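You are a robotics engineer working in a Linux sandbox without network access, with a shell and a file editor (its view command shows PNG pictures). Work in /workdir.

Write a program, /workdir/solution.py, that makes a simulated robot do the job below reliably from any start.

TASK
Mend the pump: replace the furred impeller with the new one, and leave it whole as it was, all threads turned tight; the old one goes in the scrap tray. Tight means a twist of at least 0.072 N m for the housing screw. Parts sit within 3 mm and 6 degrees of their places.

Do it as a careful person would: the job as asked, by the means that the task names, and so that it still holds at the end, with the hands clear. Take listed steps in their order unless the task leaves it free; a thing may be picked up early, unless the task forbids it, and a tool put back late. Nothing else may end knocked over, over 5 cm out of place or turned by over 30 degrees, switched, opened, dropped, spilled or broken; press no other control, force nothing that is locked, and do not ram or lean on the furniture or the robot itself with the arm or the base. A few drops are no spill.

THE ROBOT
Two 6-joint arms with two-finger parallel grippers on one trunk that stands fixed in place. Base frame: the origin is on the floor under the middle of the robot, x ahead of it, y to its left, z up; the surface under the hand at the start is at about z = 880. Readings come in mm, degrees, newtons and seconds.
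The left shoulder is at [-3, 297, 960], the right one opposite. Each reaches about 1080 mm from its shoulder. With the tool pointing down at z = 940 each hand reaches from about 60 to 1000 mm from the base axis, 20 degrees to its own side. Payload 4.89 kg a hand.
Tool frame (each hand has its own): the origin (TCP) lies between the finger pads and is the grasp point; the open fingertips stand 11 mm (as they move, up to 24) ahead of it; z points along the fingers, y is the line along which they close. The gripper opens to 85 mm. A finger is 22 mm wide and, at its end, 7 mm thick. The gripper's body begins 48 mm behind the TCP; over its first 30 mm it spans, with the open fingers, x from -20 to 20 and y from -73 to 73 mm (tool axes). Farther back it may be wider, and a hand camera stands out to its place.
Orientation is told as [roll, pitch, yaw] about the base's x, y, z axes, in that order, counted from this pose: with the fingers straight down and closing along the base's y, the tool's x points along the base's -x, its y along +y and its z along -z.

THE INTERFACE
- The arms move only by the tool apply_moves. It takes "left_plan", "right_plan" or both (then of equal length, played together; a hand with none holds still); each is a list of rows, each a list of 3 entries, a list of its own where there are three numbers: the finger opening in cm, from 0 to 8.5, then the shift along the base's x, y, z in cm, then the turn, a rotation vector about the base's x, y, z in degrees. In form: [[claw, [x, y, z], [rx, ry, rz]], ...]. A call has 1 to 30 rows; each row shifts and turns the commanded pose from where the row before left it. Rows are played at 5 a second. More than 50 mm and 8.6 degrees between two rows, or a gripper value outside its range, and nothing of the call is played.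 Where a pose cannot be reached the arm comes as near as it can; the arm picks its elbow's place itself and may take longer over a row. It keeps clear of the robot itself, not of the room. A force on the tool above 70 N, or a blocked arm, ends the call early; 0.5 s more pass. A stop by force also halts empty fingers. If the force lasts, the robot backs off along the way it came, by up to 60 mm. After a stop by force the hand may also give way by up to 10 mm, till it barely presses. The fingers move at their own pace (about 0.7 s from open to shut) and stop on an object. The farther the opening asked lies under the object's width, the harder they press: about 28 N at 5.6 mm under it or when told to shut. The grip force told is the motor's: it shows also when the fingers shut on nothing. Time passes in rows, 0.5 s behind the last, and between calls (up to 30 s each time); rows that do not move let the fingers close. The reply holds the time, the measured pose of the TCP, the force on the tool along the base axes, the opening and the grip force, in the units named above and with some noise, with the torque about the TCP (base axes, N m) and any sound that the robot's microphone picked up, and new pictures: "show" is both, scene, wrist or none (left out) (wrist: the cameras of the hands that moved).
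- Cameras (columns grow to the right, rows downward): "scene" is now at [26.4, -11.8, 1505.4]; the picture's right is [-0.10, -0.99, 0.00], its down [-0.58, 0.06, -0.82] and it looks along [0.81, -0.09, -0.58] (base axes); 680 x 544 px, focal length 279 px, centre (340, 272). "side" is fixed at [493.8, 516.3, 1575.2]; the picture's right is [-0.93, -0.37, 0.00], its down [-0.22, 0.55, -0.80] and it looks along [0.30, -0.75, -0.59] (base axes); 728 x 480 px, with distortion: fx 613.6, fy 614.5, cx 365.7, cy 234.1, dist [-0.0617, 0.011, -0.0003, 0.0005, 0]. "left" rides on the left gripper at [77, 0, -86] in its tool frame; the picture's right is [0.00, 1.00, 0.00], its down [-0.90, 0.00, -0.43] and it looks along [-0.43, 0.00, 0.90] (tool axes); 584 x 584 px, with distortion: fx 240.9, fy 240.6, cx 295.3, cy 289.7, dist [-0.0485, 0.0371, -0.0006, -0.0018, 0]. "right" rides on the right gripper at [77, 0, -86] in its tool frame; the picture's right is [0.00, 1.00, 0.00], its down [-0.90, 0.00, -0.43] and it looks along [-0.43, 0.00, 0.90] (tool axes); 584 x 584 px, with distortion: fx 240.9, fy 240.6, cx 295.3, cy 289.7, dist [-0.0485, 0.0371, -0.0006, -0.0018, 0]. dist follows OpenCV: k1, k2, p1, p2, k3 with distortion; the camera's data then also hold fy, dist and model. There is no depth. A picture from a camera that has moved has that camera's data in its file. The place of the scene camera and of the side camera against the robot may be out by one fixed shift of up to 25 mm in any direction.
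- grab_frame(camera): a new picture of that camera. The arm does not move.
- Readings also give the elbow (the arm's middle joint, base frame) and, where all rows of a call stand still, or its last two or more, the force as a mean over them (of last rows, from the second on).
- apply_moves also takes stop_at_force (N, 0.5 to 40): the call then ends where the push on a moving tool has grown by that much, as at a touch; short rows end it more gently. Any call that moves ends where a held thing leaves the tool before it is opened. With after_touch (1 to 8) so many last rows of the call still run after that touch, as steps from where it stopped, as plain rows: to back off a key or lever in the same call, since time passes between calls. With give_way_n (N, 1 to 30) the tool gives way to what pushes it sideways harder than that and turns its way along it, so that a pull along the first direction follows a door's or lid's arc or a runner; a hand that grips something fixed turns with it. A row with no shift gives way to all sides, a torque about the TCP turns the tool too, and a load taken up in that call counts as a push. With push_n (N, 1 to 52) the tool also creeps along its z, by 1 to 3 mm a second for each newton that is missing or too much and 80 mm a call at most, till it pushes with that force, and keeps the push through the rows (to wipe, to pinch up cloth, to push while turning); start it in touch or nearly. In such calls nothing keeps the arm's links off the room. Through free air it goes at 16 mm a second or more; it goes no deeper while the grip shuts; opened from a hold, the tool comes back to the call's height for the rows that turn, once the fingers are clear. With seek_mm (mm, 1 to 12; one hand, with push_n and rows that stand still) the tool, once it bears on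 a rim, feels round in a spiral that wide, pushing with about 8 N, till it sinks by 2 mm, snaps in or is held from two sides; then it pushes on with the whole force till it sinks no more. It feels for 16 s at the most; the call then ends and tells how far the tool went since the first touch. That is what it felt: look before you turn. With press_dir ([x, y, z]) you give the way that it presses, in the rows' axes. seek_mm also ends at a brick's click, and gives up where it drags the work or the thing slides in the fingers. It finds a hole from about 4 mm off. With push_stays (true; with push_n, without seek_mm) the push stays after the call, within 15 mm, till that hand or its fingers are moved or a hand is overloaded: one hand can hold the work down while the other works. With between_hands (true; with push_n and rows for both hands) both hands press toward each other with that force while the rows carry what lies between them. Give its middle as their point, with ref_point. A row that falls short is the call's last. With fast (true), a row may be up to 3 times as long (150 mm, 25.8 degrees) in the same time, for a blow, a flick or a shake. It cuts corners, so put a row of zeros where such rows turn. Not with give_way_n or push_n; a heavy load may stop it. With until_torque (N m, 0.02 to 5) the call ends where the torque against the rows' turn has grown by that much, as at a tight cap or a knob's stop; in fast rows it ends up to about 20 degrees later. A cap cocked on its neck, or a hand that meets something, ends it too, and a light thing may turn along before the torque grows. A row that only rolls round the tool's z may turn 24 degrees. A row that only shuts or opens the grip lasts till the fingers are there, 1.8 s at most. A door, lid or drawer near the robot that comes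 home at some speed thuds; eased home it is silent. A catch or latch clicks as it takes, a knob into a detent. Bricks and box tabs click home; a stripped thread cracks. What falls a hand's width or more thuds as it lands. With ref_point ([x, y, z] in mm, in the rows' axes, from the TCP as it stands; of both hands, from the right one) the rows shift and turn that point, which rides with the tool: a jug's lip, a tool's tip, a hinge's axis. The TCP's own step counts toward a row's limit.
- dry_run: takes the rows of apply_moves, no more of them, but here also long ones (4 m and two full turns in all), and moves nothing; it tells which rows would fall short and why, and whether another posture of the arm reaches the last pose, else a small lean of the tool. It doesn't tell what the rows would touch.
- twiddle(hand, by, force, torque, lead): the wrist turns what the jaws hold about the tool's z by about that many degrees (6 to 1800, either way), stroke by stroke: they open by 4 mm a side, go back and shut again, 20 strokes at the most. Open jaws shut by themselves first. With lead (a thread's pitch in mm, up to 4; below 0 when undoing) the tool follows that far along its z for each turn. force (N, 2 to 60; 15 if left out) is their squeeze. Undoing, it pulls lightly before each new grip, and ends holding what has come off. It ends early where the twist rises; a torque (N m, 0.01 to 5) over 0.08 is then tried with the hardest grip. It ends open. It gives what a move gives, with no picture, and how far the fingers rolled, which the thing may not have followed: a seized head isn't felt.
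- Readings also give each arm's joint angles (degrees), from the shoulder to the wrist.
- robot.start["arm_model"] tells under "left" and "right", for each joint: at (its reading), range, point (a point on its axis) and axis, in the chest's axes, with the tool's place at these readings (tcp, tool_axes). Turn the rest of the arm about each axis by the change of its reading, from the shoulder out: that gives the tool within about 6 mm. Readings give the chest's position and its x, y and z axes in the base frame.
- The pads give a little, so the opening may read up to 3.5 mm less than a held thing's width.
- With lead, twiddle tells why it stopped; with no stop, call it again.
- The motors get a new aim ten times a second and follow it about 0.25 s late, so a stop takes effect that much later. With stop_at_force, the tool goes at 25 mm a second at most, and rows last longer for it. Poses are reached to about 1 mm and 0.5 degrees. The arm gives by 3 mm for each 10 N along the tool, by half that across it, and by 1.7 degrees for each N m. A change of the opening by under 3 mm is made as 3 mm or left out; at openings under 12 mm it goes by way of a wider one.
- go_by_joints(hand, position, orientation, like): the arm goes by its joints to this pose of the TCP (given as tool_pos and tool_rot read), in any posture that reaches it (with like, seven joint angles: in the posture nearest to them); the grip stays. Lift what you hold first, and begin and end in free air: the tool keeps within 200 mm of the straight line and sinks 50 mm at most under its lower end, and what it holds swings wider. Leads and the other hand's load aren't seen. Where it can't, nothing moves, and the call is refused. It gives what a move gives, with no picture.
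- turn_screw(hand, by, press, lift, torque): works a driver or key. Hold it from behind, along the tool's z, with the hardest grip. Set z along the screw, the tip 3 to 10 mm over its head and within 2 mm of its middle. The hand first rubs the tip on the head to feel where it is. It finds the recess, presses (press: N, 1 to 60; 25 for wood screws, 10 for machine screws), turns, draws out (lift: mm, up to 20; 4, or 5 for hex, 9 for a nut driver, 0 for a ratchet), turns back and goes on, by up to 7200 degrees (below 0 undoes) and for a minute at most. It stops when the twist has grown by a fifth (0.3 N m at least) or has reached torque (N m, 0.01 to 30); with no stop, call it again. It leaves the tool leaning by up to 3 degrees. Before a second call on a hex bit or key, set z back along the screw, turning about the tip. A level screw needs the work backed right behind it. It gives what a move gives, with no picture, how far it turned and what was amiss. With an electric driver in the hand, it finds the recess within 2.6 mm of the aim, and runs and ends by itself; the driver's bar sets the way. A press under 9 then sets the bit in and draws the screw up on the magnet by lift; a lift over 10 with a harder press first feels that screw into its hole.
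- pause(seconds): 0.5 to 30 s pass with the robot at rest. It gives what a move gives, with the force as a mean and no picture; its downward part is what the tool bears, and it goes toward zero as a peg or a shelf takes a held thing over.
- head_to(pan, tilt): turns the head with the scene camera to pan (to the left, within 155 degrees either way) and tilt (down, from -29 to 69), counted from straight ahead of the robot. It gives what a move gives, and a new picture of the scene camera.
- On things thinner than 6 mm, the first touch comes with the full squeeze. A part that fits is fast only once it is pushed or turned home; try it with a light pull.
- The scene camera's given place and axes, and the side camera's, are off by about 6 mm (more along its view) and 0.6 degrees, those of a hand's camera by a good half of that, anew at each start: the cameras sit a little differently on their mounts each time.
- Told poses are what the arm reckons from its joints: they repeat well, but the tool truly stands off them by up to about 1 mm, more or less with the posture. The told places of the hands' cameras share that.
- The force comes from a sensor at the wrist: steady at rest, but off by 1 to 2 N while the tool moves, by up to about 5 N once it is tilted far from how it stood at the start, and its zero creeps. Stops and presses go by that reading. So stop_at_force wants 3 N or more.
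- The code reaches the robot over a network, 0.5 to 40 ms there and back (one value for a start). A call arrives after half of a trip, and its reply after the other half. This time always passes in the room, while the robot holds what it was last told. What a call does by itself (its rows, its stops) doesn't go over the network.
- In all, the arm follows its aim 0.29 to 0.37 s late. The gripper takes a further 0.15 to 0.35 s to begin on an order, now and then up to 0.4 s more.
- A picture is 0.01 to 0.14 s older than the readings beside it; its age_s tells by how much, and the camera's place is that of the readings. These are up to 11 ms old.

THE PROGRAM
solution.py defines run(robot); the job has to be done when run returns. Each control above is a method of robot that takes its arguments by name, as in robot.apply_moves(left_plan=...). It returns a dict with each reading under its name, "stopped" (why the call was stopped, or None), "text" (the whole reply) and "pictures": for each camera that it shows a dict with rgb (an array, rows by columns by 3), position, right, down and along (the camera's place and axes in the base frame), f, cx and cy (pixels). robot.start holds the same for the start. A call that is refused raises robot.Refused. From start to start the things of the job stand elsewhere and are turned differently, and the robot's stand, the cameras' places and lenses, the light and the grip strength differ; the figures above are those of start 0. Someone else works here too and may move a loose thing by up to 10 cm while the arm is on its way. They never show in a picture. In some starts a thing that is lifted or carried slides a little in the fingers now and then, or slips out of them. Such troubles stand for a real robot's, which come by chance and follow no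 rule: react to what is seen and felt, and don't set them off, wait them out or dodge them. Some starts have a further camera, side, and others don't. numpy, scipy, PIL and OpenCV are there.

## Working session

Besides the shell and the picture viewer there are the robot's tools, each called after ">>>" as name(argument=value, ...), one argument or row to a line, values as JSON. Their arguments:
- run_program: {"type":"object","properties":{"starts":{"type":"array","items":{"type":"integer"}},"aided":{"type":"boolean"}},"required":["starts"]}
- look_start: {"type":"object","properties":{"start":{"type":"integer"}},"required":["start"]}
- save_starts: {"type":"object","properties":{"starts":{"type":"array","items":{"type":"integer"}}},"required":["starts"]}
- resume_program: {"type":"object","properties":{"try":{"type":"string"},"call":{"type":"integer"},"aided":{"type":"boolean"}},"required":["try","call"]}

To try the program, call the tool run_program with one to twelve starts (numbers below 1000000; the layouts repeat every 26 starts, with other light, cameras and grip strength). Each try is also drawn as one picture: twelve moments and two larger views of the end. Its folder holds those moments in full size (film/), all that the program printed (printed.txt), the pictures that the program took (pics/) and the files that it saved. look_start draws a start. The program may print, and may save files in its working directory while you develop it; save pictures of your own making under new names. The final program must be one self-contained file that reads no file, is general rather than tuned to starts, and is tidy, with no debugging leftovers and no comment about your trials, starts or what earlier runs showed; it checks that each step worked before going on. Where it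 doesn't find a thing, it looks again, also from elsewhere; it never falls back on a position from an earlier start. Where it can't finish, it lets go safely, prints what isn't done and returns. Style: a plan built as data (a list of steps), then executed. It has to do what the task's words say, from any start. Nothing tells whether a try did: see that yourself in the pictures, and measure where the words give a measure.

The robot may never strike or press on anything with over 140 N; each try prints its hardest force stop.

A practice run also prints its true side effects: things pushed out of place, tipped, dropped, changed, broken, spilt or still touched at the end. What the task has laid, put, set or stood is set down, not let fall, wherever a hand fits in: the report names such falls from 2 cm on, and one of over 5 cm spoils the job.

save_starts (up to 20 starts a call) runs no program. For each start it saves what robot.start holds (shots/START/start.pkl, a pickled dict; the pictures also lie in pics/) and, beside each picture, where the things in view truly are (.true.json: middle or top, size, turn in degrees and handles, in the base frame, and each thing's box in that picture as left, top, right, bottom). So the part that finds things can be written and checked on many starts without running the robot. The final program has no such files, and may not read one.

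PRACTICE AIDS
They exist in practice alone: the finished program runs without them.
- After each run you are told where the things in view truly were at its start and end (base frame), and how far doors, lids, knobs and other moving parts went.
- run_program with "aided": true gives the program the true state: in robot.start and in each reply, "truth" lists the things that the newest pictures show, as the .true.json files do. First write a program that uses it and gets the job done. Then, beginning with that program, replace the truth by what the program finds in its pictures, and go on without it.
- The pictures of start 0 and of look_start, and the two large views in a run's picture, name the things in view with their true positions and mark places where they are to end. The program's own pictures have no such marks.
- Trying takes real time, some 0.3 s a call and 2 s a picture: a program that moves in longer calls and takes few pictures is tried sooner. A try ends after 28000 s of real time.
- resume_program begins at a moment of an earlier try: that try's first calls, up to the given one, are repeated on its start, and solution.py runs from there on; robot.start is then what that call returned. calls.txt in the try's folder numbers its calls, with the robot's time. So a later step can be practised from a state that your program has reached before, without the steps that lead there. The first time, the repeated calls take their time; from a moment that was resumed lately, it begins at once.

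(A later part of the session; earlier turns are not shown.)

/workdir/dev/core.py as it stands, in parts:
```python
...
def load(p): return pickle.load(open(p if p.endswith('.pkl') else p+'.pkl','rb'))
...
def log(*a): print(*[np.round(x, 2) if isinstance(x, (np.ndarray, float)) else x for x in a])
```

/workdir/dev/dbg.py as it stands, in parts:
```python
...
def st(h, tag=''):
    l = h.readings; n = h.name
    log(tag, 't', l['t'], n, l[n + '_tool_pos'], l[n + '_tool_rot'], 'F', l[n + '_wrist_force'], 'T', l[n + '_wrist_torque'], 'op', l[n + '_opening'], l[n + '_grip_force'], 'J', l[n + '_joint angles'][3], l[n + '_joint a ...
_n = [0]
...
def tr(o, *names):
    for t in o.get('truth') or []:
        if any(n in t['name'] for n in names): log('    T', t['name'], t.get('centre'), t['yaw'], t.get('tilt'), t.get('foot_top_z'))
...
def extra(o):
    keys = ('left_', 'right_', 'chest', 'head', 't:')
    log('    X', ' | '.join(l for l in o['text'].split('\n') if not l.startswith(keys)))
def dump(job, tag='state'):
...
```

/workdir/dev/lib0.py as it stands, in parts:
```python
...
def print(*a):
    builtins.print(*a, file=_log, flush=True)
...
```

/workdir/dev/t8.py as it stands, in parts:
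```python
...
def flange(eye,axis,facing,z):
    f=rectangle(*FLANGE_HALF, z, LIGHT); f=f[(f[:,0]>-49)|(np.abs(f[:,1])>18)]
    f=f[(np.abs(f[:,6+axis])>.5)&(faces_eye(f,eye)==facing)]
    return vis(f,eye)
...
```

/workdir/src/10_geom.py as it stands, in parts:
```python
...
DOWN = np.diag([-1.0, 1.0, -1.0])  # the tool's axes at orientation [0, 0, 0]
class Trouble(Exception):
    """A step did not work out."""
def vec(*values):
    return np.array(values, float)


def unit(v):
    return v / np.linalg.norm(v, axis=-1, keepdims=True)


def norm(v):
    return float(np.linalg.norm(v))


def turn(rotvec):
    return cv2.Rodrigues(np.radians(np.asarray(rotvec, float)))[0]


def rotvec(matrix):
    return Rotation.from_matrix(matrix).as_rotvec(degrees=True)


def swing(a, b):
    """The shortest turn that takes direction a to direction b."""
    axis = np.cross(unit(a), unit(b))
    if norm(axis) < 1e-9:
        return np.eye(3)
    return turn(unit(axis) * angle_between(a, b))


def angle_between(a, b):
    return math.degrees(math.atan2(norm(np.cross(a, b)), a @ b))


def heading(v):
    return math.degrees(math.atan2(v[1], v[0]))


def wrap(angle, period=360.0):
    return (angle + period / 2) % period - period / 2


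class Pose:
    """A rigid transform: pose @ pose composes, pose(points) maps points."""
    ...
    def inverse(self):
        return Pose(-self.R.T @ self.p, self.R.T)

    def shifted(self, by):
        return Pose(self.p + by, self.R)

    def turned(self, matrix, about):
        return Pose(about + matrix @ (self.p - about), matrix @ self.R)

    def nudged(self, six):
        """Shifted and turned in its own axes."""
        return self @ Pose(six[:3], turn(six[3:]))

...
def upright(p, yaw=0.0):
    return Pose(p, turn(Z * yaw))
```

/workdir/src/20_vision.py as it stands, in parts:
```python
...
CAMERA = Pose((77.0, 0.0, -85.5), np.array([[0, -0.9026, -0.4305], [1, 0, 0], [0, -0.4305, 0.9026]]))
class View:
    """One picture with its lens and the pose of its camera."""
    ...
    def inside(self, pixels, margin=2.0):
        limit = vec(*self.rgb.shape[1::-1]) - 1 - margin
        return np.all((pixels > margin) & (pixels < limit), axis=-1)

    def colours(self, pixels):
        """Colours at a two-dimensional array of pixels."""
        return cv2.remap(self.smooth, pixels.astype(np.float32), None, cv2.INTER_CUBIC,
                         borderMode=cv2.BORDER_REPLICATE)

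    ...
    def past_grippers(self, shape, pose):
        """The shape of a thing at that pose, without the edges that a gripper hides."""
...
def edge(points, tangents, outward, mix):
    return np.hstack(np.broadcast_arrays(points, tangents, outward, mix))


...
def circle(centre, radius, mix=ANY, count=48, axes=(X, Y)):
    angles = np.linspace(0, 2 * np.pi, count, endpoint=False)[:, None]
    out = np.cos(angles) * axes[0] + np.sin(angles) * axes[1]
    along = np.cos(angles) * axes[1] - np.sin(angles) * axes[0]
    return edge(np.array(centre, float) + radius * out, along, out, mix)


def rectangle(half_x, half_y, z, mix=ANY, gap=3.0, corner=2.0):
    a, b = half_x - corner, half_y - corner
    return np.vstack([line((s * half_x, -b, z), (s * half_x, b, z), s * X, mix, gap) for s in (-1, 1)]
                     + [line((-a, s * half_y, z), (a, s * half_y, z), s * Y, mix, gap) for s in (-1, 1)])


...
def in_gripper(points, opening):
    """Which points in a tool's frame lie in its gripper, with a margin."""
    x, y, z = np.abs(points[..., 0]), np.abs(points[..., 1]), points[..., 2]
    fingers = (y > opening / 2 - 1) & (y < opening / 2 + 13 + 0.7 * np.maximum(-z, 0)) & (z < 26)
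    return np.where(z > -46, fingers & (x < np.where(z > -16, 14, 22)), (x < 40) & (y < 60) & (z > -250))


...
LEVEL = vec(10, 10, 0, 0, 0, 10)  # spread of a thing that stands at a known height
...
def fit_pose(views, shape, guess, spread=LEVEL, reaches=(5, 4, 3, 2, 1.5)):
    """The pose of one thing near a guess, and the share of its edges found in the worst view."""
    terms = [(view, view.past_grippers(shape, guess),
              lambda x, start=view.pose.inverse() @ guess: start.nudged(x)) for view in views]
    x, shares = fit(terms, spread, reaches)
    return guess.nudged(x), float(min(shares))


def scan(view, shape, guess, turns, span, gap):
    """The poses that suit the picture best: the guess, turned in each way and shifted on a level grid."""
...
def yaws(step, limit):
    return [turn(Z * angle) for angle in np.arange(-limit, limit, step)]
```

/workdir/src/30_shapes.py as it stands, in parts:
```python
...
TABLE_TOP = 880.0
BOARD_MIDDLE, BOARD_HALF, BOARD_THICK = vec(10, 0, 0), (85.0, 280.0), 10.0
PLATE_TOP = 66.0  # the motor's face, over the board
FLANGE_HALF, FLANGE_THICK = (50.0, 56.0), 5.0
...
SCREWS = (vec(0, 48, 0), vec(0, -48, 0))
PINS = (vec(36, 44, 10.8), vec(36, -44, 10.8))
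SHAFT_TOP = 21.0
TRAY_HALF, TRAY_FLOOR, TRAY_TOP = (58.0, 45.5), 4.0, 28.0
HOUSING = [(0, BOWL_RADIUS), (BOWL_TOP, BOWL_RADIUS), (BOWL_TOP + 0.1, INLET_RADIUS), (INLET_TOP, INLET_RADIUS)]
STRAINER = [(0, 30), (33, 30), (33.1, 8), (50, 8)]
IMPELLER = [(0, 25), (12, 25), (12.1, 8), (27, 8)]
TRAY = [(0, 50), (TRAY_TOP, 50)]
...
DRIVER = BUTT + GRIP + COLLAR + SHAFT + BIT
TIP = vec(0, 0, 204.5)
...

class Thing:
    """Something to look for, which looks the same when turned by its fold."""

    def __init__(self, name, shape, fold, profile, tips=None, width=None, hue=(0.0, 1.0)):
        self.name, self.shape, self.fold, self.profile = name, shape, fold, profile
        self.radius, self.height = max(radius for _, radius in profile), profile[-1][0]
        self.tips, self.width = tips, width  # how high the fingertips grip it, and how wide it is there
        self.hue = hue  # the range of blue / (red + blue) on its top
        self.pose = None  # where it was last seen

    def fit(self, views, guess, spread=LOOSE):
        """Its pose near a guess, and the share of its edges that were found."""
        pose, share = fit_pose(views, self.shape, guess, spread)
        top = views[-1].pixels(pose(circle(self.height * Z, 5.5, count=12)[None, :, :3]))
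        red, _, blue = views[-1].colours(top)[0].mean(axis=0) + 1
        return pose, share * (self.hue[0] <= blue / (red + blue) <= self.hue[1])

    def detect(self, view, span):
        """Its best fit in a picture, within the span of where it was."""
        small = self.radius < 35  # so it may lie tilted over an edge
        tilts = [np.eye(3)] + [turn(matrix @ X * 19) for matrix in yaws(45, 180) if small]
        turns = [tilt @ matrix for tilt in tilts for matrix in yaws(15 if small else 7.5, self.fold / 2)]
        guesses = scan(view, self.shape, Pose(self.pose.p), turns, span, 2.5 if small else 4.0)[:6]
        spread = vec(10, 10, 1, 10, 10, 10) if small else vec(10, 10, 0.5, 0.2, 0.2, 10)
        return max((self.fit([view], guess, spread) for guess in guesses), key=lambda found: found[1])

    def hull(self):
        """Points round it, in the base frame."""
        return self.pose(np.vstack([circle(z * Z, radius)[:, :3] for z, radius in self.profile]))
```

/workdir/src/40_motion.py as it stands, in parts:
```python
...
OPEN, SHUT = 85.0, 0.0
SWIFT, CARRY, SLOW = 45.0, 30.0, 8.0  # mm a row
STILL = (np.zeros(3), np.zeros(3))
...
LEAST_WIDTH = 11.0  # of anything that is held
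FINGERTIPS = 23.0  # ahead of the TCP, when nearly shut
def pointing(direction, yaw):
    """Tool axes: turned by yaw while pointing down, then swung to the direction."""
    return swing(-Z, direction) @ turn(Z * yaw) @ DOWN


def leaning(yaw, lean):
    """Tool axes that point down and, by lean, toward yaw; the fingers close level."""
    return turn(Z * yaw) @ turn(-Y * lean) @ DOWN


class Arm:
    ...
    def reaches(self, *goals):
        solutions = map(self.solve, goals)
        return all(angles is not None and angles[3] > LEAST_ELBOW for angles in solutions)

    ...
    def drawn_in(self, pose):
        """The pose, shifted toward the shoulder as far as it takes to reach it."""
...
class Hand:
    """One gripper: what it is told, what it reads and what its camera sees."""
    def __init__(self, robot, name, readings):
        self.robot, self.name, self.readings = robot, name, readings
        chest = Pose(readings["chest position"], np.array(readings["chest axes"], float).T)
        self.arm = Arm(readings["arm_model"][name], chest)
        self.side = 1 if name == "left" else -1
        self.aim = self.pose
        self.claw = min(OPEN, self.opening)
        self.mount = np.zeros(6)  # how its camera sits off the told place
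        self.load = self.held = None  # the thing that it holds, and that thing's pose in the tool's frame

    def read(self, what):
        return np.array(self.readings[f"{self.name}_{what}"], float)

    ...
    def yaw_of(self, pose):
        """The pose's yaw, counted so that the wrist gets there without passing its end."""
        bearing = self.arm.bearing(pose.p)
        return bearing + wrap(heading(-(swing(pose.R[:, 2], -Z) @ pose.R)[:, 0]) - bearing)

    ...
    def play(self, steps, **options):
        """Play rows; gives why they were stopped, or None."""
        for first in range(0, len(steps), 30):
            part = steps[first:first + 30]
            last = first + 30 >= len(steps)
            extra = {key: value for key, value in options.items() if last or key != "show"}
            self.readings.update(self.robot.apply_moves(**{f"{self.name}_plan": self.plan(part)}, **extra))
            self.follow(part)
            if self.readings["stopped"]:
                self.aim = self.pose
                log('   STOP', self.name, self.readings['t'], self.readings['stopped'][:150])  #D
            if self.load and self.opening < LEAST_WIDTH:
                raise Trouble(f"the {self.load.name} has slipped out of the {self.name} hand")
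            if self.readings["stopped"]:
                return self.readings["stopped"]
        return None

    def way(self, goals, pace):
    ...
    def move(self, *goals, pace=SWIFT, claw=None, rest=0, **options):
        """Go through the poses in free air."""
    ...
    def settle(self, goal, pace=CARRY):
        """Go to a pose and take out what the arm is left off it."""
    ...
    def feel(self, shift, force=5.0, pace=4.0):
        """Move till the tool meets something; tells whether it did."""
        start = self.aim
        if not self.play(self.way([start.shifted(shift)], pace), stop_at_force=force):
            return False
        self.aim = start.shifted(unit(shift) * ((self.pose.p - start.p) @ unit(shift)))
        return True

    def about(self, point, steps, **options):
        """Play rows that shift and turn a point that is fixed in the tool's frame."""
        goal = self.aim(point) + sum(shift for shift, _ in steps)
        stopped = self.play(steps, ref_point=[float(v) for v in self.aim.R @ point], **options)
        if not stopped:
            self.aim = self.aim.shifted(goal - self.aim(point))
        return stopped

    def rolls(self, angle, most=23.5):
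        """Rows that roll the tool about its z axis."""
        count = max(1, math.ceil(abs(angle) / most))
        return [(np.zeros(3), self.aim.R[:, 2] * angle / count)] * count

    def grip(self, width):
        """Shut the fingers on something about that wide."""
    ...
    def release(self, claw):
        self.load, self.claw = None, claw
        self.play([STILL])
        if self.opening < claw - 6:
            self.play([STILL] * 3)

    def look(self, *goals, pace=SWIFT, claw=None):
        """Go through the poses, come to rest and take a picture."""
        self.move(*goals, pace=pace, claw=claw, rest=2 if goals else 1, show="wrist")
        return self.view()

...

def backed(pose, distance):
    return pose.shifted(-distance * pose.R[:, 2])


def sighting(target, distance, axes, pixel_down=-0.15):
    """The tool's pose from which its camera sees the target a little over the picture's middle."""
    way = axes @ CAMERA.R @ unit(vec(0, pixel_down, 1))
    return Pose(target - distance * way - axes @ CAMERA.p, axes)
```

```bash
cd /workdir; python3 - <<'E'
s=open('src/30_shapes.py').read()
s=s[:s.index('class Thing')]+'''class Thing:
    """Something to look for, which looks the same when turned by its fold."""

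    gap, spread = 4.0, vec(10, 10, 1, 0.2, 0.2, 10)
    lying, middle = np.eye(3), vec(0, 0, 15)

    def __init__(self, name, shape, profile, fold, hue=(0.0, 1.0)):
        self.name, self.shape, self.profile, self.fold = name, shape, profile, fold
        self.radius, self.height = max(radius for _, radius in profile), profile[-1][0]
        self.hue = hue  # the range of blue / (red + blue) on its top
        self.pose = None  # where it was last seen

    def turns(self):
        return yaws(7.5, self.fold / 2)

    def fit(self, views, guess, spread):
        """Its pose near a guess, and the share of its edges that were found."""
        pose, share = fit_pose(views, self.shape, guess, spread)
        top = views[-1].pixels(pose(circle(self.height * Z, 5.5, count=12)[None, :, :3]))
        red, _, blue = np.maximum(views[-1].colours(top)[0].mean(axis=0), 1)
        log('      fit', self.name, pose.p, round(pose.yaw, 1), round(pose.tilt, 1), 'share', share, 'hue', float(blue / (red + blue)))  #D
        return pose, share * (self.hue[0] <= blue / (red + blue) <= self.hue[1])

    def detect(self, view, place, span):
        """Its best fit in a picture, within the span round a place."""
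        guesses = scan(view, self.shape, Pose(place, self.lying), self.turns(), span, self.gap)[:5]
        return max((self.fit([view], guess, self.spread) for guess in guesses), key=lambda found: found[1])

    def hull(self):
        """Points round it, in the base frame."""
        return self.pose(np.vstack([circle(z * Z, radius)[:, :3] for z, radius in self.profile]))


class Part(Thing):
    """A part of the pump, which is gripped from above by its stem."""

    def __init__(self, name, shape, profile, fold, depth, hue=(0.0, 1.0)):
        super().__init__(name, shape, profile, fold, hue)
        self.depth = depth  # how far it must rise to come free
        self.tips, self.width = profile[-2][0] + 2.5, 2 * profile[-1][1]


class SmallPart(Part):
    """A light round part, which may lie tilted over an edge."""

    gap, spread = 2.5, vec(10, 10, 1, 10, 10, 10)

    def turns(self):
        tilts = [np.eye(3)] + [turn(matrix @ X * 19) for matrix in yaws(45, 180)]
        return [tilt @ matrix for tilt in tilts for matrix in yaws(15, self.fold / 2)]


class Driver(Thing):
    spread, lying, middle = vec(10, 1, 10, 1, 10, 0), turn(X * 93.2), vec(0, 0, 80)

    def turns(self):
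        return yaws(5, 180)


'''
open('src/30_shapes.py','w').write(s)

s=open('src/40_motion.py').read()
s=s.replace('''        self.load = self.held = None  # the thing that it holds, and that thing's pose in the tool's frame
''','''        self.load = self.held = None  # the thing that it holds, and that thing's pose in the tool's frame
        self.bias = Pose()  # by how much its own camera misjudges that pose
''')
s=s.replace('''            if self.load and self.opening < LEAST_WIDTH:
                raise Trouble(f"the {self.load.name} has slipped out of the {self.name} hand")
''','''            if self.load and self.opening < LEAST_WIDTH:
                lost, self.load = self.load, None
                below = (self.pose @ self.held)(lost.middle)
                lost.pose = Pose(vec(*below[:2], TABLE_TOP + 5) + (lost.lying @ lost.middle) * vec(-1, -1, 0), lost.lying)
                raise Trouble(f"the {lost.name} has slipped out of the {self.name} hand")
''')
s=s.replace('''

def backed(''','''
    def load_as_seen(self, view, spread):
        """The pose of its load in the tool's frame by its own camera, and the share of edges found."""
        pads = Pose(Z * 12)
        start = view.pose.inverse() @ self.pose

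        def held(x):
            return pads.nudged(x) @ pads.inverse() @ self.held @ self.bias.inverse()

        shape = view.past_grippers(self.load.shape, self.pose @ self.held)
        x, (share,) = fit([(view, shape, lambda x: start @ held(x))], spread, (6, 4, 3, 2, 1.5))
        log('      in hand', self.load.name, x, share)  #D
        return held(x) @ self.bias, share

    def learn_bias(self, view, spread):
        """Compare a picture with the load's known pose, so that later pictures tell how it has moved."""
        self.bias = Pose()
        self.bias = self.load_as_seen(view, spread)[0].inverse() @ self.held


def backed(''')
open('src/40_motion.py','w').write(s)
E
cat > src/50_bench.py <<'E'
# ---------------------------------------------------------------------------
# The bench: where things are, and ways between them
# ---------------------------------------------------------------------------

SEEN = 0.5  # the share of a thing's edges that must be found
SEARCHES = ((110, 230, 45), (110, 230, -45), (110, 230, 0), (260, 400, 0), (260, 400, 50), (260, 400, -50))


class Bench:
    """The main hand does the work; the helper passes the screwdriver and holds it meanwhile."""

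    def __init__(self, robot):
        self.robot = robot
        self.readings = dict(robot.start)
        self.left, self.right = (Hand(robot, name, self.readings) for name in ("left", "right"))
        self.main, self.helper = self.right, self.left
        self.board = self.pump = None
        self.housing = Part("housing", housing_shape, HOUSING, 360, 57)
        self.strainer = SmallPart("strainer", strainer_shape, STRAINER, 45, 27)
        self.old = SmallPart("furred impeller", old_impeller_shape, IMPELLER, 60, 27, hue=(0.0, 0.41))
        self.new = SmallPart("new impeller", impeller_shape, IMPELLER, 60, 27, hue=(0.41, 0.6))
        self.tray = Thing("scrap tray", tray_shape, TRAY, 180, hue=(0.0, 0.4))
        self.driver = Driver("screwdriver", driver_shape, DRIVER, 360)

    def other(self, hand):
        return self.left if hand is self.right else self.right

    def standing(self):
        things = (self.housing, self.strainer, self.old, self.new, self.tray)
        return [thing for thing in things if thing.pose and thing is not self.main.load]

    def clear_height(self, hand):
        """The height of the TCP at which the hand and the part in it pass over everything."""
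        tops = [thing.pose.p[2] + thing.height for thing in self.standing()]
        top = max(tops + [self.board.p[2] + PLATE_TOP + SHAFT_TOP])
        return top + 14 + FINGERTIPS + (hand.load.tips + 2 if isinstance(hand.load, Part) else 0)

    def way_over(self, hand, goal):
        """Poses that lead the hand up, across and down to a goal."""
        height = self.clear_height(hand)
        return [hand.arm.drawn_in(pose.shifted(Z * (height - pose.p[2])))
                for pose in (hand.aim, goal) if pose.p[2] < height - 1] + [goal]

    def park(self, hand):
        place = Pose((610, 370 * hand.side, 1170), DOWN)
        if norm(hand.aim.p - place.p) > 3:
            hand.move(*self.way_over(hand, place) if self.board else [place], pace=CARRY if hand.load else SWIFT)

    def look_at(self, hand, target, distance, yaw):
        """A picture from above; yaw counts from the direction in which the arm reaches out."""
        pose = sighting(target, distance, leaning(hand.arm.bearing(target) + yaw, 0))
        pose.p[2] = max(pose.p[2], self.clear_height(hand))
        return hand.look(*self.way_over(hand, hand.arm.drawn_in(pose)), claw=None if hand.load else OPEN)

    def find_board(self):
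        """Find the board roughly with the head's camera, and choose the main hand."""
        self.park(self.left)
        self.park(self.right)
        for pan, tilt in ((0, 40), (30, 40), (-30, 40), (0, 55), (0, 28)):
            view = View(self.robot.head_to(pan=pan, tilt=tilt)["pictures"]["scene"])
            ahead = view.pose.R[:, 2]
            middle = view.pose.p + ahead * (TABLE_TOP + BOARD_THICK - view.pose.p[2]) / ahead[2]
            guess = scan(view, board_shape, Pose(middle), yaws(4, 44), 400, 10.0)[0]
            board, share = fit_pose([view], board_shape, guess, vec(20, 20, 20, 1, 1, 5))
            log('board', board.p, board.yaw, share)  #D
            if share > 0.4:
                self.board = upright((*board.p[:2], middle[2]), board.yaw)
                self.housing.pose = self.pump = self.board.shifted(Z * PLATE_TOP)
                self.main, self.helper = (self.right, self.left) if board.p[1] < 5 else (self.left, self.right)
                return
        raise Trouble("the pump's board is not in sight")

    def calibrate(self, hand):
        """Find how the hand's camera sits, from its own fingers, the board and the housing."""
        self.park(self.other(hand))
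        hand.mount = np.zeros(6)
        views = [self.look_at(hand, self.board(Z * 60), 340, 0)]
        guess = scan(views[0], board_shape, self.board, yaws(1.5, 7), 80, 4.0)[0]
        views += [self.look_at(hand, guess(Z * 60), 260, yaw * hand.side) for yaw in (-60, 60)]
        terms = []
        for view in views:
            def board_seen(x, view=view):
                return view.told.nudged(x[:6]).inverse() @ guess.nudged(x[6:12])
            terms += [(view, board_shape, board_seen),
                      (view, housing_shape, lambda x, seen=board_seen: seen(x) @ Pose(Z * PLATE_TOP).nudged(x[12:])),
                      (view, fingers_shape, lambda x: CAMERA.nudged(x[:6]).inverse())]
        x, shares = fit(terms, [4, 4, 4, 0.4, 0.4, 0.4, 10, 10, 10, 0.1, 0.1, 5, 2, 2, 0, 0, 0, 2],
                        (16, 12, 9, 7, 5, 4, 3, 2, 1.5, 1.5))
        log('calib', hand.name, guess.p - self.board.p, x, np.array(shares))  #D
        board = guess.nudged(x[6:12])
        self.board = upright(board.p, board.yaw)
        if np.reshape(shares, (3, 3)).mean(axis=0).min() < SEEN:
            raise Trouble(f"the {hand.name} camera does not see the pump on its board")
        hand.mount = x[:6]
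        self.housing.pose = self.pump = self.board @ Pose(Z * PLATE_TOP).nudged(x[12:])

    def note_places(self):
        """Where the search for each thing begins."""
        self.strainer.pose = self.old.pose = self.pump
        self.new.pose = self.board @ Pose((-30, -140, 0))
        self.tray.pose = self.board @ upright((10, 180, 0), 90)
        self.driver.pose = self.board @ Pose((60, -73, 17), self.driver.lying)

    def locate(self, thing, hand):
        """Find a thing, first where it was and then farther afield; gives a picture with it near the middle."""
        for span, distance, yaw in SEARCHES:
            for _ in range(2):
                target = thing.pose(thing.middle) if span < 200 else self.board(vec(-50, thing.pose.p[1] - self.board.p[1], 0))
                view = self.look_at(hand, target, distance, yaw * -hand.side)
                pose, share = thing.fit([view], thing.pose, thing.spread)
                if share < 0.65:
                    pose, share = thing.detect(view, thing.pose.p, span)
                if share < SEEN and thing is not self.driver:
                    pose, share = thing.detect(view, self.pump.p, 50)
                if share < SEEN:
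                    break
                thing.pose = pose
                if distance < 300 and norm(pose(thing.middle) - target) < 30:
                    return view
                span, distance = SEARCHES[0][:2]
        raise Trouble(f"the {thing.name} is not to be found")

    def confirm(self, thing, views):
        """Fix a thing's pose from pictures taken from different sides."""
        pose, share = thing.fit(views, thing.pose, np.where(thing.spread > 0, 6.0, 0))
        if share < 0.8 * SEEN:
            raise Trouble(f"the {thing.name} is no longer where it was seen")
        floors = self.board.p[2] + vec(-BOARD_THICK, 0, PLATE_TOP)
        floor = floors[np.argmin(np.abs(floors - pose.p[2]))]
        if pose.tilt < 3 and abs(floor - pose.p[2]) < 2:
            pose, _ = thing.fit(views, upright((*pose.p[:2], floor), pose.yaw), LEVEL)
        thing.pose = pose

    def free_place(self, part):
        """A bare spot for a part on the table before the board."""
        hand, front = self.main, BOARD_MIDDLE[0] - BOARD_HALF[0]
        half = np.array(FLANGE_HALF if part is self.housing else (part.radius + 8,) * 2) + 5
        wanted = vec(front - half[0] - 10, 0 if part is self.housing else 130, -BOARD_THICK)
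        grid = np.stack(np.broadcast_arrays(np.arange(front - 200, front, 2.0)[:, None],
                                            np.arange(-270, 270, 2.0)[None, :], -BOARD_THICK), -1)
        target = self.board(wanted)
        for yaw in (0, 30, -30):
            view = self.look_at(hand, target, 380, self.board.yaw - hand.arm.bearing(target) + yaw)
            pixels = view.pixels(self.board(grid))
            picture = np.log(np.maximum(view.colours(pixels), 0) + 20)
            rough = cv2.morphologyEx(picture, cv2.MORPH_GRADIENT, np.ones((3, 3))).max(axis=2) > 0.16
            off = picture - np.median(picture[-40:].reshape(-1, 3), axis=0)
            bare = ~rough & (np.abs(off.mean(axis=2)) < 0.6) & (np.ptp(off, axis=2) < 0.2) & view.inside(pixels)
            room = cv2.erode(bare.astype(np.uint8), np.ones(np.ceil(half).astype(int)), borderValue=0) > 0
            cv2.imwrite(f'free{_n[0]}.png', np.vstack([view.colours(pixels)[..., ::-1], np.dstack([bare * 255, room * 255, rough * 255])]))  #D
            spots = grid[room]
            if len(spots):
                spot = spots[np.argmin(np.linalg.norm(spots - wanted, axis=1))]
                log('place', part.name, spot)  #D
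                return upright(self.board(spot), self.pump.yaw)
        raise Trouble(f"there is no free place for the {part.name}")


E
cat > src/60_screws.py <<'E'
# ---------------------------------------------------------------------------
# The screwdriver and the screws
# ---------------------------------------------------------------------------

ON_COLLAR, ON_GRIP, FROM_BEHIND = 86.0, 42.0, 40.0  # where along the driver it is gripped
WIDTHS = {ON_COLLAR: 27.0, ON_GRIP: 31.5, FROM_BEHIND: 31.0}
HANDING_PLACE = vec(650, 0, 1110)
CREEP = vec(0, 0.5, 3, 0.5, 2, 0)  # how the driver may move in a grip from behind
OVER_SCREW = 21.0  # heights of the tip over the motor's face
FREE_SCREW, TIGHT_SCREW = 10.4, 5.6
STROKE, PRESS, LIFT = 280.0, 3.3, 6.3
TIGHT = 0.14  # N m


def driver_grip(driver, along, like, depth=6.0):
    """The tool's pose on the driver, near the axes like: from behind, or across it with the camera toward the tip."""
    if along == FROM_BEHIND:
        return Pose(driver(Z * along), swing(like[:, 2], driver.R[:, 2]) @ like)
    return backed(Pose(driver(Z * along), swing(like[:, 0], driver.R[:, 2]) @ like), depth)


class Screwing(Bench):
    def __init__(self, robot):
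        super().__init__(robot)
        self.along = None  # where the driver is gripped now
        self.driver_home = None

    @property
    def holder(self):
        return next((hand for hand in (self.left, self.right) if hand.load is self.driver), None)

    def grip_on_lying_driver(self, driver, along):
        return driver_grip(driver, along, turn(Z * (heading(driver.R[:, 2]) + 180)) @ DOWN, 12.5)

    def pick_driver(self):
        hand = self.right if self.driver.pose(self.driver.middle)[1] < 60 else self.left
        along = ON_GRIP if hand is self.main else ON_COLLAR
        self.park(self.other(hand))
        far = self.locate(self.driver, hand)
        over = hand.arm.drawn_in(backed(self.grip_on_lying_driver(self.driver.pose, along), 65))
        self.confirm(self.driver, [far, hand.look(*self.way_over(hand, over), claw=52)])
        self.driver_home = self.driver_home or self.driver.pose
        hand.settle(self.grip_on_lying_driver(self.driver.pose, along).shifted(Z * 30))
        hand.feel(-Z * 30, 8)
        hand.grip(WIDTHS[along])
        hand.load, hand.held, self.along = self.driver, hand.pose.inverse() @ self.driver.pose, along
        hand.move(hand.aim.shifted(Z * 20), pace=SLOW)
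        hand.move(hand.arm.drawn_in(hand.aim.shifted(vec(0, 30 * hand.side, 190))), pace=CARRY)

    def measure_driver(self):
        """Look at the held driver with both hands' cameras."""
        hand = self.holder
        views = [hand.look(), self.other(hand).look()]
        slide = Z if self.along == FROM_BEHIND else X
        best = (None, 0.0)
        for shift, pivot in sorted(((shift, pivot) for shift in range(-16, 17, 8) for pivot in range(-25, 26, 5)),
                                   key=lambda change: math.hypot(*change)):
            guess = hand.pose @ Pose(Z * 12).nudged(np.r_[shift * slide, pivot * Y]) @ Pose(-Z * 12) @ hand.held
            best = max(best, fit_pose(views, driver_shape, guess, vec(4, 4, 4, 3, 3, 0), (8, 6, 4, 3, 2, 1.5)),
                       key=lambda found: found[1])
            if best[1] > SEEN:
                break
        if best[1] < 0.7 * SEEN:
            raise Trouble("the screwdriver is not to be made out in the hand")
        before = hand.held  #D
        hand.held = hand.pose.inverse() @ best[0]
        log('held', hand.name, hand.held.p, hand.held(TIP), 'moved', hand.held(TIP) - before(TIP), best[1])  #D
        if self.along == FROM_BEHIND:
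            hand.learn_bias(views[0], CREEP)

    def show_driver(self, along):
        """Hold the driver out to the other hand and measure it; gives that hand's pose to grip it there."""
        giver, taker = self.holder, self.other(self.holder)
        if FROM_BEHIND in (along, self.along):
            across = giver if along == FROM_BEHIND else taker
            axes = {across: pointing(unit(vec(0, -across.side, -1)), -90 * across.side),
                    self.other(across): pointing(unit(vec(0, across.side, -1)), 0)}
        else:
            axes = {hand: turn(X * -60 * hand.side) @ DOWN for hand in (giver, taker)}
        giving = Pose(HANDING_PLACE - axes[giver] @ giver.held(Z * ON_COLLAR), axes[giver])
        if angle_between(giver.aim.R[:, 2], giving.R[:, 2]) > 10 or norm(giver.aim.p - giving.p) > 30:
            self.park(taker)
        giver.move(giving, pace=CARRY)
        waiting = backed(driver_grip(giving @ giver.held, along, axes[taker]), 95 if along == FROM_BEHIND else 75)
        if along == FROM_BEHIND:
            waiting = waiting.turned(turn(waiting.R[:, 1] * -30), HANDING_PLACE)
        taker.move(backed(waiting, 75), waiting, claw=54, rest=1)
        self.measure_driver()
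        return driver_grip(giver.pose @ giver.held, along, axes[taker])

    def hand_over(self, along):
        """The other hand takes the driver. A hand behind it rolls, so that it grips the handle's two flats
        and so that the driver comes back to the board the same way up."""
        giver, taker = self.holder, self.other(self.holder)
        goal = self.show_driver(along)
        driver = giver.pose @ giver.held
        closing = heading(driver.R.T @ goal.R[:, 1])
        if along == FROM_BEHIND:
            goal = goal.turned(turn(driver.R[:, 2] * wrap(90 - closing, 180)), driver.p)
        elif self.along == FROM_BEHIND:
            roll = wrap(closing - (0 if taker is self.right else LEFT_ROLL), 180)
            giver.move(giver.aim.turned(turn(driver.R[:, 2] * roll), driver.p), rest=2)
        log('closing', closing)  #D
        taker.settle(backed(goal, 60))
        if taker.feel(goal.p - taker.aim.p, 8, SLOW):
            raise Trouble("the hand met something on its way to the screwdriver")
        taker.grip(WIDTHS[along])
        driver, retreat = giver.pose @ giver.held, 95 if self.along == FROM_BEHIND else 75
        giver.release(54)
        taker.load, taker.held, self.along = self.driver, taker.pose.inverse() @ driver, along
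        giver.move(backed(giver.aim, retreat), pace=15)
        giver.move(backed(giver.aim, 70))

    def ready_driver(self):
        """Get the driver straight into the main hand, from behind, and measure where its tip is."""
        if not self.holder:
            self.pick_driver()
        for _ in range(3):
            if self.along == FROM_BEHIND:
                self.show_driver(ON_COLLAR)
                if self.driver_is_straight(3.5):
                    self.helper.move(backed(self.helper.aim, 70))
                    return self.park(self.helper)
            if self.holder is self.main:
                self.hand_over(ON_COLLAR)
            self.hand_over(FROM_BEHIND)
        raise Trouble("the screwdriver does not sit straight in the hand")

    def driver_is_straight(self, margin):
        return np.abs(self.main.held(TIP) - TIP + Z * FROM_BEHIND).max() < margin

    def stow_driver(self):
        """Free the main hand."""
        if self.holder is self.main:
            self.hand_over(ON_COLLAR)
            self.main.move(backed(self.main.aim, 1))
        self.park(self.helper)

    def return_driver(self):
        if not self.holder:
            self.locate(self.driver, self.right)
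            if self.driver_is_home():
                return
            self.pick_driver()
        if self.along == FROM_BEHIND:
            self.hand_over(ON_COLLAR)
        if self.holder is self.left:
            self.hand_over(ON_GRIP)
        hand = self.right
        self.park(self.left)
        home = self.driver_home
        if hand.held.R[2, 1] * (home.R.T @ Z)[1] > 0:
            home = home.nudged(vec(0, 0, 0, 0, 0, 180))
        down = home @ hand.held.inverse()
        hand.move(hand.arm.drawn_in(down.shifted(vec(0, -30, 210))), hand.arm.drawn_in(down.shifted(Z * 70)),
                  down.shifted(Z * 20), pace=CARRY)
        if not hand.feel(-Z * 32, 4, 2.5):
            raise Trouble("the screwdriver has not met the board")
        self.driver.pose = hand.pose @ hand.held
        hand.release(52)
        hand.move(backed(hand.aim, 45), pace=SLOW)
        self.locate(self.driver, hand)
        if not self.driver_is_home():
            raise Trouble("the screwdriver has not stayed in its place")

    def driver_is_home(self):
        return all(norm(self.driver.pose(end) - self.driver_home(end)) < 25 for end in (0 * TIP, TIP))

    def driver_over(self, screw, height):
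        """The main hand's pose that has the tip that high over a screw's seat, as upright as the arm reaches."""
        hand, tip = self.main, self.pump(screw + Z * height)
        for lean in np.arange(0, 12, 0.25):
            axes = pointing(leaning(hand.arm.bearing(tip), lean)[:, 2], 0)
            pose = Pose(tip - axes @ hand.held(TIP), axes)
            if hand.arm.reaches(pose):
                return pose
        raise Trouble("the screw is out of reach")

    def way_to_screw(self, screw):
        """Poses that lead the driver past the housing's bowl to a screw."""
        over, side = self.driver_over(screw, OVER_SCREW), self.pump.R @ unit(screw)
        return [self.main.arm.drawn_in(over.shifted(shift))
                for shift in (vec(-110, 0, 85) + 25 * side, vec(-45, 0, 30) + 20 * side, 8 * side)] + [over]

    def tip(self):
        return self.main.pose(self.main.held(TIP))

    def at_tip(self, steps, **options):
        return self.main.about(self.main.held(TIP), steps, **options)

    def watch(self, view):
        """Follow the driver as it creeps in the grip, and the pump as it shifts in its frame."""
        held, share = self.main.load_as_seen(view, CREEP)
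        if share > 0.8 * SEEN:
            self.main.held = held
        if share < 0.5 * SEEN or not self.driver_is_straight(7):
            raise Trouble("the screwdriver has moved in the grip")
        pump, share = fit_pose([view], housing_shape, self.pump, vec(1, 1, 0, 0, 0, 0.5))
        log('      pump', pump.p - self.pump.p, pump.yaw, share, 'tip', self.main.held(TIP))  #D
        if share > SEEN:
            self.housing.pose = self.pump = pump

    def wind_back(self, screw, way, lift):
        """Lift the tip, roll back to where a stroke begins and centre the tip; gives how high it stood before."""
        hand, before = self.main, self.main.pose
        rise = Z * (lift + before.p[2] - hand.aim.p[2])
        self.at_tip([(rise / 2, np.zeros(3))] * 2 + [STILL] + hand.rolls(hand.side * hand.wrist - way * STROKE / 2)
                    + [STILL] * 2, show="wrist")
        self.watch(hand.view())
        for _ in range(3):
            miss = (self.pump(screw) - self.tip()) * vec(1, 1, 0)
            if norm(miss) < 0.6:
                break
            self.at_tip([(miss, np.zeros(3))] + [STILL] * 2)
        return before(hand.held(TIP))[2] - self.pump.p[2]

    def meet_screw(self, screw, way):
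        """Bring the tip down on a screw; gives the height at which to press."""
        self.watch(self.main.look(*self.way_to_screw(screw), pace=20))
        self.wind_back(screw, way, 0.0)
        if not self.main.feel(-Z * OVER_SCREW, 3.5, pace=2.0):
            raise Trouble("the screwdriver's tip has not met the screw")
        log('contact', self.tip() - self.pump(screw))  #D
        return self.tip()[2] - self.pump.p[2] - 1.5

    def stroke(self, screw, height, rows, **options):
        """Press the tip into the screw and roll; tells whether a torque ended that."""
        down = Z * (self.pump.p[2] + height - PRESS - self.tip()[2])
        self.at_tip([(down / 2, np.zeros(3))] * 2 + [STILL])
        stopped = self.at_tip(rows, **options)
        log('  stroke', self.readings['t'], self.tip() - self.pump(screw), self.main.force, self.main.twist, self.main.opening)  #D
        if norm((self.tip() - self.pump(screw))[:2]) > 3 or not stopped and self.main.force[2] < 1.5:
            raise Trouble("the screwdriver's tip has left the screw")
        return stopped

    def leave_screw(self, screw):
        hand = self.main
        self.at_tip([(Z * 6, np.zeros(3))] * 2 + [STILL] + hand.rolls(hand.yaw_of(hand.aim)) + [STILL])
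        hand.aim = hand.pose
        hand.move(*self.way_to_screw(screw)[::-1], pace=20)

    def undo(self, screw):
        """Turn a screw out till it rises no more; it stays standing in the housing's flange."""
        self.ready_driver()
        try:
            heights = [self.meet_screw(screw, -1)]
            while len(heights) < 5 or heights[-1] - heights[-4] > 0.75:
                self.stroke(screw, heights[-1], self.main.rolls(-STROKE) + [STILL])
                heights.append(self.wind_back(screw, -1, LIFT))
            log('heights', np.array(heights))  #D
            if heights[-1] < min(FREE_SCREW - 0.8, max(heights[1] + 2.5, FREE_SCREW - 2)):
                raise Trouble("the screw does not come up")
        finally:
            self.leave_screw(screw)
            tr(self.robot.grab_frame(camera='scene'), 'housing screw')  #D

    def is_tight(self, screw, height, zero):
        """Turn on in small steps and feel whether the screw resists enough."""
        down = Z * (self.pump.p[2] + height - PRESS - self.tip()[2])
        self.at_tip([(down, np.zeros(3)), STILL])
        for _ in range(10):
            self.at_tip(self.main.rolls(4) + [STILL] * 3)
            log('   twist', self.main.twist - zero, self.tip() - self.pump(screw), self.main.force, self.main.opening)  #D
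            if self.main.twist - zero > TIGHT:
                return True
        return False

    def tighten(self, screw):
        self.ready_driver()
        try:
            height = self.meet_screw(screw, 1)
            for _ in range(16):
                zero = self.main.twist
                rows = self.main.rolls(STROKE, 23.5 if height > TIGHT_SCREW + 2 else 10) + [STILL]
                if self.stroke(screw, height, rows, until_torque=0.07):
                    height = self.tip()[2] - self.pump.p[2]
                    if self.is_tight(screw, height, zero):
                        if self.tip()[2] - self.pump.p[2] > TIGHT_SCREW + 2.2:
                            raise Trouble("the screw jams before it is home")
                        return
                height = self.wind_back(screw, 1, LIFT)
            raise Trouble("the screw does not come tight")
        finally:
            self.leave_screw(screw)
            tr(self.robot.grab_frame(camera='scene'), 'housing screw')  #D


E
cat > src/70_job.py <<'E'
# ---------------------------------------------------------------------------
# The parts, and the job as a whole
# ---------------------------------------------------------------------------

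SLIDE = vec(2, 0.5, 2, 0.3, 3, 0.5)  # how a part may move between the fingers
ATTEMPTS = 5


class StillScrewed(Trouble):
    """The housing does not come off."""


class Job(Screwing):
    def obstacles(self, but):
        """Points on the motor and on the things that stand about."""
        motor = [rectangle(*FLANGE_HALF, z, gap=6.0)[:, :3] for z in (0, -15, -30, -45)] + [np.array(PINS)]
        points = [self.pump(np.vstack(motor))]
        points += [thing.hull() for thing in self.standing()
                   if thing is not but and norm((thing.pose.p - self.pump.p)[:2]) > 10]
        return np.vstack(points)

    def can_work(self, tool, part, obstacles):
        """Whether the open hand fits in at that pose, and the arm reaches it and can lift the part free."""
        points = tool.inverse()(obstacles)[:, None] + np.vstack([5 * np.eye(3), -5 * np.eye(3)])
        if in_gripper(points, part.width + 20).any() or in_gripper(points, part.width).any():
            return False
        if (np.linalg.norm(points - CAMERA.p, axis=-1) < 30).any():
            return False
        return self.main.arm.reaches(tool, tool.shifted(Z * (part.depth + 8)))

    def setting(self, part, held, goal):
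        """The goal, turned by the part's fold so that the hand can set it there as it holds it; or None."""
        obstacles, bearing = self.obstacles(part), self.main.arm.bearing(goal.p)
        goals = [goal.nudged(vec(0, 0, 0, 0, 0, angle)) for angle in np.arange(0, 360, part.fold)]
        offsets = [abs(self.main.yaw_of(each @ held.inverse()) - bearing) for each in goals]
        for offset, each in sorted(zip(offsets, goals), key=lambda pair: pair[0]):
            if offset < 130 and self.can_work(each @ held.inverse(), part, obstacles):
                return each
        return None

    def choose_grip(self, part, goal):
        """The part's pose in the tool's frame for a grip that works both where it stands and at the goal."""
        obstacles, bearing = self.obstacles(part), self.main.arm.bearing(part.pose.p)
        options = [(lean, yaw) for lean in range(0, 31, 5) for yaw in range(-120, 121, 20)]
        for lean, yaw in sorted(options, key=lambda option: option[0] + abs(option[1]) / 8):
            axes = swing(Z, part.pose.R[:, 2]) @ leaning(bearing + yaw, lean)
            tool = backed(Pose(part.pose(Z * (part.tips + 11 * math.sin(math.radians(lean)))), axes), FINGERTIPS)
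            held = tool.inverse() @ part.pose
            if self.can_work(tool, part, obstacles) and self.setting(part, held, goal):
                log('grip for', part.name, lean, yaw)  #D
                return held
        raise Trouble(f"the hand cannot get at the {part.name}")

    def take(self, part, goal):
        """Grip a part and lift it free."""
        hand = self.main
        if hand.load is part:
            return
        far = self.locate(part, hand)
        held = self.choose_grip(part, goal)
        over = hand.arm.drawn_in((part.pose @ held.inverse()).shifted(part.pose.R[:, 2] * 40))
        self.confirm(part, [far, hand.look(*self.way_over(hand, over), claw=part.width + 20)])
        tr(self.readings, part.name)  #D
        down = -part.pose.R[:, 2] * (part.height - part.tips + 6)
        hand.settle((part.pose @ held.inverse()).shifted(-down), pace=15)
        goal_height = hand.aim.p[2] + down[2]
        if hand.feel(down, 6) and hand.pose.p[2] > goal_height + 4:
            raise Trouble(f"the fingers met something on their way to the {part.name}")
        hand.grip(part.width)
        hand.load, hand.held = part, hand.pose.inverse() @ part.pose
        hand.held.p[1] -= hand.held(Z * (part.tips + 5))[1]
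        hand.learn_bias(hand.look(), SLIDE)
        start = hand.aim
        for force in (4.5, 6.0):
            if not hand.feel(start.p + Z * (part.depth + 8) - hand.aim.p, force, 3.0):
                return
        hand.move(start, pace=SLOW)
        hand.release(part.width + 20)
        raise (StillScrewed if part is self.housing else Trouble)(f"the {part.name} does not come free")

    def hover(self, goal):
        """Carry the held part over its goal, and see how it now sits in the fingers; gives the picture."""
        hand, part = self.main, self.main.load
        goal = self.setting(part, hand.held, goal)
        if not goal:
            raise Trouble(f"the {part.name} cannot be set down as it is held")
        view = hand.look(*self.way_over(hand, (goal @ hand.held.inverse()).shifted(Z * (part.depth + 8))), pace=20)
        held, share = hand.load_as_seen(view, SLIDE)
        if share < 0.7 * SEEN:
            raise Trouble(f"the {part.name} has moved in the fingers")
        log('      slid', held.p - hand.held.p, rotvec(held.R @ hand.held.R.T))  #D
        tr(self.readings, part.name); log('      reckoned', (hand.pose @ hand.held).p)  #D
        if norm(held.p - hand.held.p) > 1.5 or norm(rotvec(held.R @ hand.held.R.T)) > 2:
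            hand.held = held
        return view

    def put(self, goal, seat=False):
        """Lower the hovering part till it stands, and let go. On a seat it is felt in if need be."""
        hand, part = self.main, self.main.load
        goal = goal.nudged(vec(0, 0, 0, 0, 0, part.fold * round(((hand.pose @ hand.held).yaw - goal.yaw) / part.fold)))

        def left_to_go():
            return (hand.pose @ hand.held).p[2] - goal.p[2]

        hand.settle((goal @ hand.held.inverse()).shifted(Z * (part.depth + 5)), pace=SLOW)
        met = hand.feel(-Z * (part.depth + 12), 4, 2.5)
        st(hand, 'put'); log('      left', (hand.pose @ hand.held).p - goal.p)  #D
        for _ in range(2):
            if seat and left_to_go() > 2:
                hand.play([STILL] * 2, push_n=9, seek_mm=4, press_dir=[0, 0, -1])
                hand.aim = hand.pose
                st(hand, 'seek'); extra(self.readings); log('      left', (hand.pose @ hand.held).p - goal.p)  #D
        if not met or left_to_go() > (3 if seat else 8):
            raise Trouble(f"the {part.name} does not go down to its place")
        part.pose = hand.pose @ hand.held
        hand.release(part.width + 20)
        hand.move(hand.aim.shifted(Z * (part.height - part.tips + 10)), pace=SLOW)

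    def set_aside(self, part):
        self.stow_driver()
        place = self.free_place(part)
        self.take(part, place)
        self.hover(place)
        self.put(place)
        self.locate(part, self.main)
        if part.pose.p[2] > self.board.p[2] + 10:
            raise Trouble(f"the {part.name} does not stand on the table")

    def tray_floor(self):
        return self.tray.pose.shifted(Z * TRAY_FLOOR)

    def scrap_old(self):
        self.stow_driver()
        self.locate(self.tray, self.main)
        self.take(self.old, self.tray_floor())
        pose, share = self.tray.fit([self.hover(self.tray_floor())], self.tray.pose, LEVEL)
        if share < 0.7 * SEEN or norm(pose.p - self.tray.pose.p) > 8:
            raise Trouble("the scrap tray is no longer where it was seen")
        self.put(self.tray_floor())
        self.check_scrap()

    def check_scrap(self):
        view = self.locate(self.old, self.main)
        self.tray.pose, share = self.tray.fit([view], self.tray.pose, LEVEL)
        if share < 0.7 * SEEN:
            self.locate(self.tray, self.main)
        x, y, z = np.abs(self.tray.pose.inverse()(self.old.pose.p))
        if x > TRAY_HALF[0] - 20 or y > TRAY_HALF[1] - 20 or z > 12:
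            raise Trouble("the furred impeller does not lie in the scrap tray")

    def inspect(self, plate):
        """Two pictures of the pump. Where the motor's face shows, its pose is taken from them."""
        hand = self.main
        views = [self.look_at(hand, self.pump(Z * 20), 160, yaw) for yaw in (-55, 55)]
        if plate:
            pump, share = fit_pose(views, plate, self.pump, vec(3, 3, 0, 0, 0, 2))
            log('plate', pump.p, pump.yaw, share); tr(self.readings, 'motor')  #D
            if share < 0.7 * SEEN:
                raise Trouble("the motor's face is not to be made out")
            self.pump = pump
        return views

    def mount(self, part):
        """Set a part on the motor and check that it sits."""
        self.stow_driver()
        if part is self.new and self.main.load is not part and norm(part.pose.p - self.pump.p) > 40:
            self.inspect(bare_plate_shape)
        self.take(part, self.pump)
        self.hover(self.pump)
        self.put(self.pump, seat=True)
        views = self.inspect(None if part is self.housing else plate_shape)
        pose, share = part.fit(views, part.pose, vec(3, 3, 3, 3, 3, 3))
        off = self.pump.inverse() @ pose
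        log('SEAT', part.name, off.p, off.yaw, off.tilt, share); tr(self.readings, part.name)  #D
        if share < 0.8 * SEEN or norm(off.p[:2]) > 2.5 or off.p[2] > 1.8 or off.tilt > 3 or abs(wrap(off.yaw, part.fold)) > 5:
            raise Trouble(f"the {part.name} does not sit right")
        part.pose = pose
        if part is self.housing:
            self.pump = upright((*pose.p[:2], self.pump.p[2]), pose.yaw)

    def clear_hands(self):
        self.park(self.left)
        self.park(self.right)

    def recover(self):
        """Bring both hands into free air, with what they safely hold."""
        for hand in (self.left, self.right):
            hand.aim = hand.pose
            if not hand.load and hand.claw < OPEN:
                hand.release(min(OPEN, max(54.0, hand.opening + 20)))
                if hand.aim.p[2] > self.clear_height(hand):
                    hand.move(backed(hand.aim, 90), pace=15)
                else:
                    hand.move(hand.arm.drawn_in(hand.aim.shifted(Z * 40)), pace=SLOW)
            elif isinstance(hand.load, Part):
                rise = min(hand.load.depth + 8, self.clear_height(hand) - hand.aim.p[2])
                hand.move(hand.arm.drawn_in(hand.aim.shifted(Z * max(rise, 0))), pace=5)

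    def set_down(self):
        """Stand the held part on the table, to be gripped anew or to be left there."""
        if isinstance(self.main.load, Part):
            hand, part = self.main, self.main.load
            place = self.free_place(part)
            place = self.setting(part, hand.held, place) or place
            hand.move(*self.way_over(hand, (place @ hand.held.inverse()).shifted(Z * (part.depth + 8))), pace=20)
            self.put(place)

    def plan(self):
        return [
            ("find the pump", self.find_board),
            ("calibrate the helper's camera", lambda: self.calibrate(self.helper)),
            ("calibrate the main hand's camera", lambda: self.calibrate(self.main)),
            ("note the places", self.note_places),
            ("undo the left screw", lambda: self.undo(SCREWS[0])),
            ("undo the right screw", lambda: self.undo(SCREWS[1])),
            ("take off the housing", lambda: self.set_aside(self.housing)),
            ("take off the strainer", lambda: self.set_aside(self.strainer)),
            ("put the furred impeller in the scrap tray", self.scrap_old),
            ("fit the new impeller", lambda: self.mount(self.new)),
            ("fit the strainer", lambda: self.mount(self.strainer)),
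            ("fit the housing", lambda: self.mount(self.housing)),
            ("tighten the left screw", lambda: self.tighten(SCREWS[0])),
            ("tighten the right screw", lambda: self.tighten(SCREWS[1])),
            ("put the screwdriver back", self.return_driver),
            ("clear the hands", self.clear_hands),
        ]


E
cat > src/80_run.py <<'E'
def attempt(robot, action):
    """Run an action; gives what went wrong, or None."""
    try:
        action()
    except (Trouble, robot.Refused) as trouble:
        return trouble
    return None


def execute(robot, job, index=0):
    plan = job.plan()
    names = [name for name, _ in plan]
    failures = dict.fromkeys(names, 0)
    while index < len(plan):
        name, action = plan[index]
        log('STEP', name, 't', job.readings['t']); dump(job, f'step{index}')  #D
        trouble = attempt(robot, action)
        if not trouble:
            index += 1
            continue
        print(f"Trying to {name}: {trouble}.")
        log('TROUBLE', trouble, 't', job.readings['t']); tr(robot.grab_frame(camera='scene'), '')  #D
        failures[name] += 1
        attempt(robot, job.recover)
        if failures[name] >= ATTEMPTS:
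            for step in (job.set_down, job.return_driver, job.clear_hands):
                attempt(robot, step)
            print("Not done: " + "; ".join(names[index:]) + ".")
            return
        if failures[name] >= 2:
            attempt(robot, job.set_down)
        if isinstance(trouble, StillScrewed):
            index = names.index("undo the left screw")
    print("Done: the pump has its new impeller and both screws are tight.")


def run(robot):
    execute(robot, Job(robot))
E
python3 - <<'E'
import sys; sys.path.insert(0,'/workdir/dev')
from core import *
# roll of the left collar grip after the side-to-side handover
held=(turn(Z*(-90+180))@DOWN).T@turn(X*90)      # driver in the right tool after picking
R=turn(X*60)@DOWN; L=turn(X*-60)@DOWN; D=R@held
print(np.round(held,2), heading(D.T@R[:,1]), heading(D.T@L[:,1]))
E
```

```text
[[-0. -0.  1.]
 [-1.  0. -0.]
 [ 0. -1. -0.]] -180.0 -60.00000000000002
```

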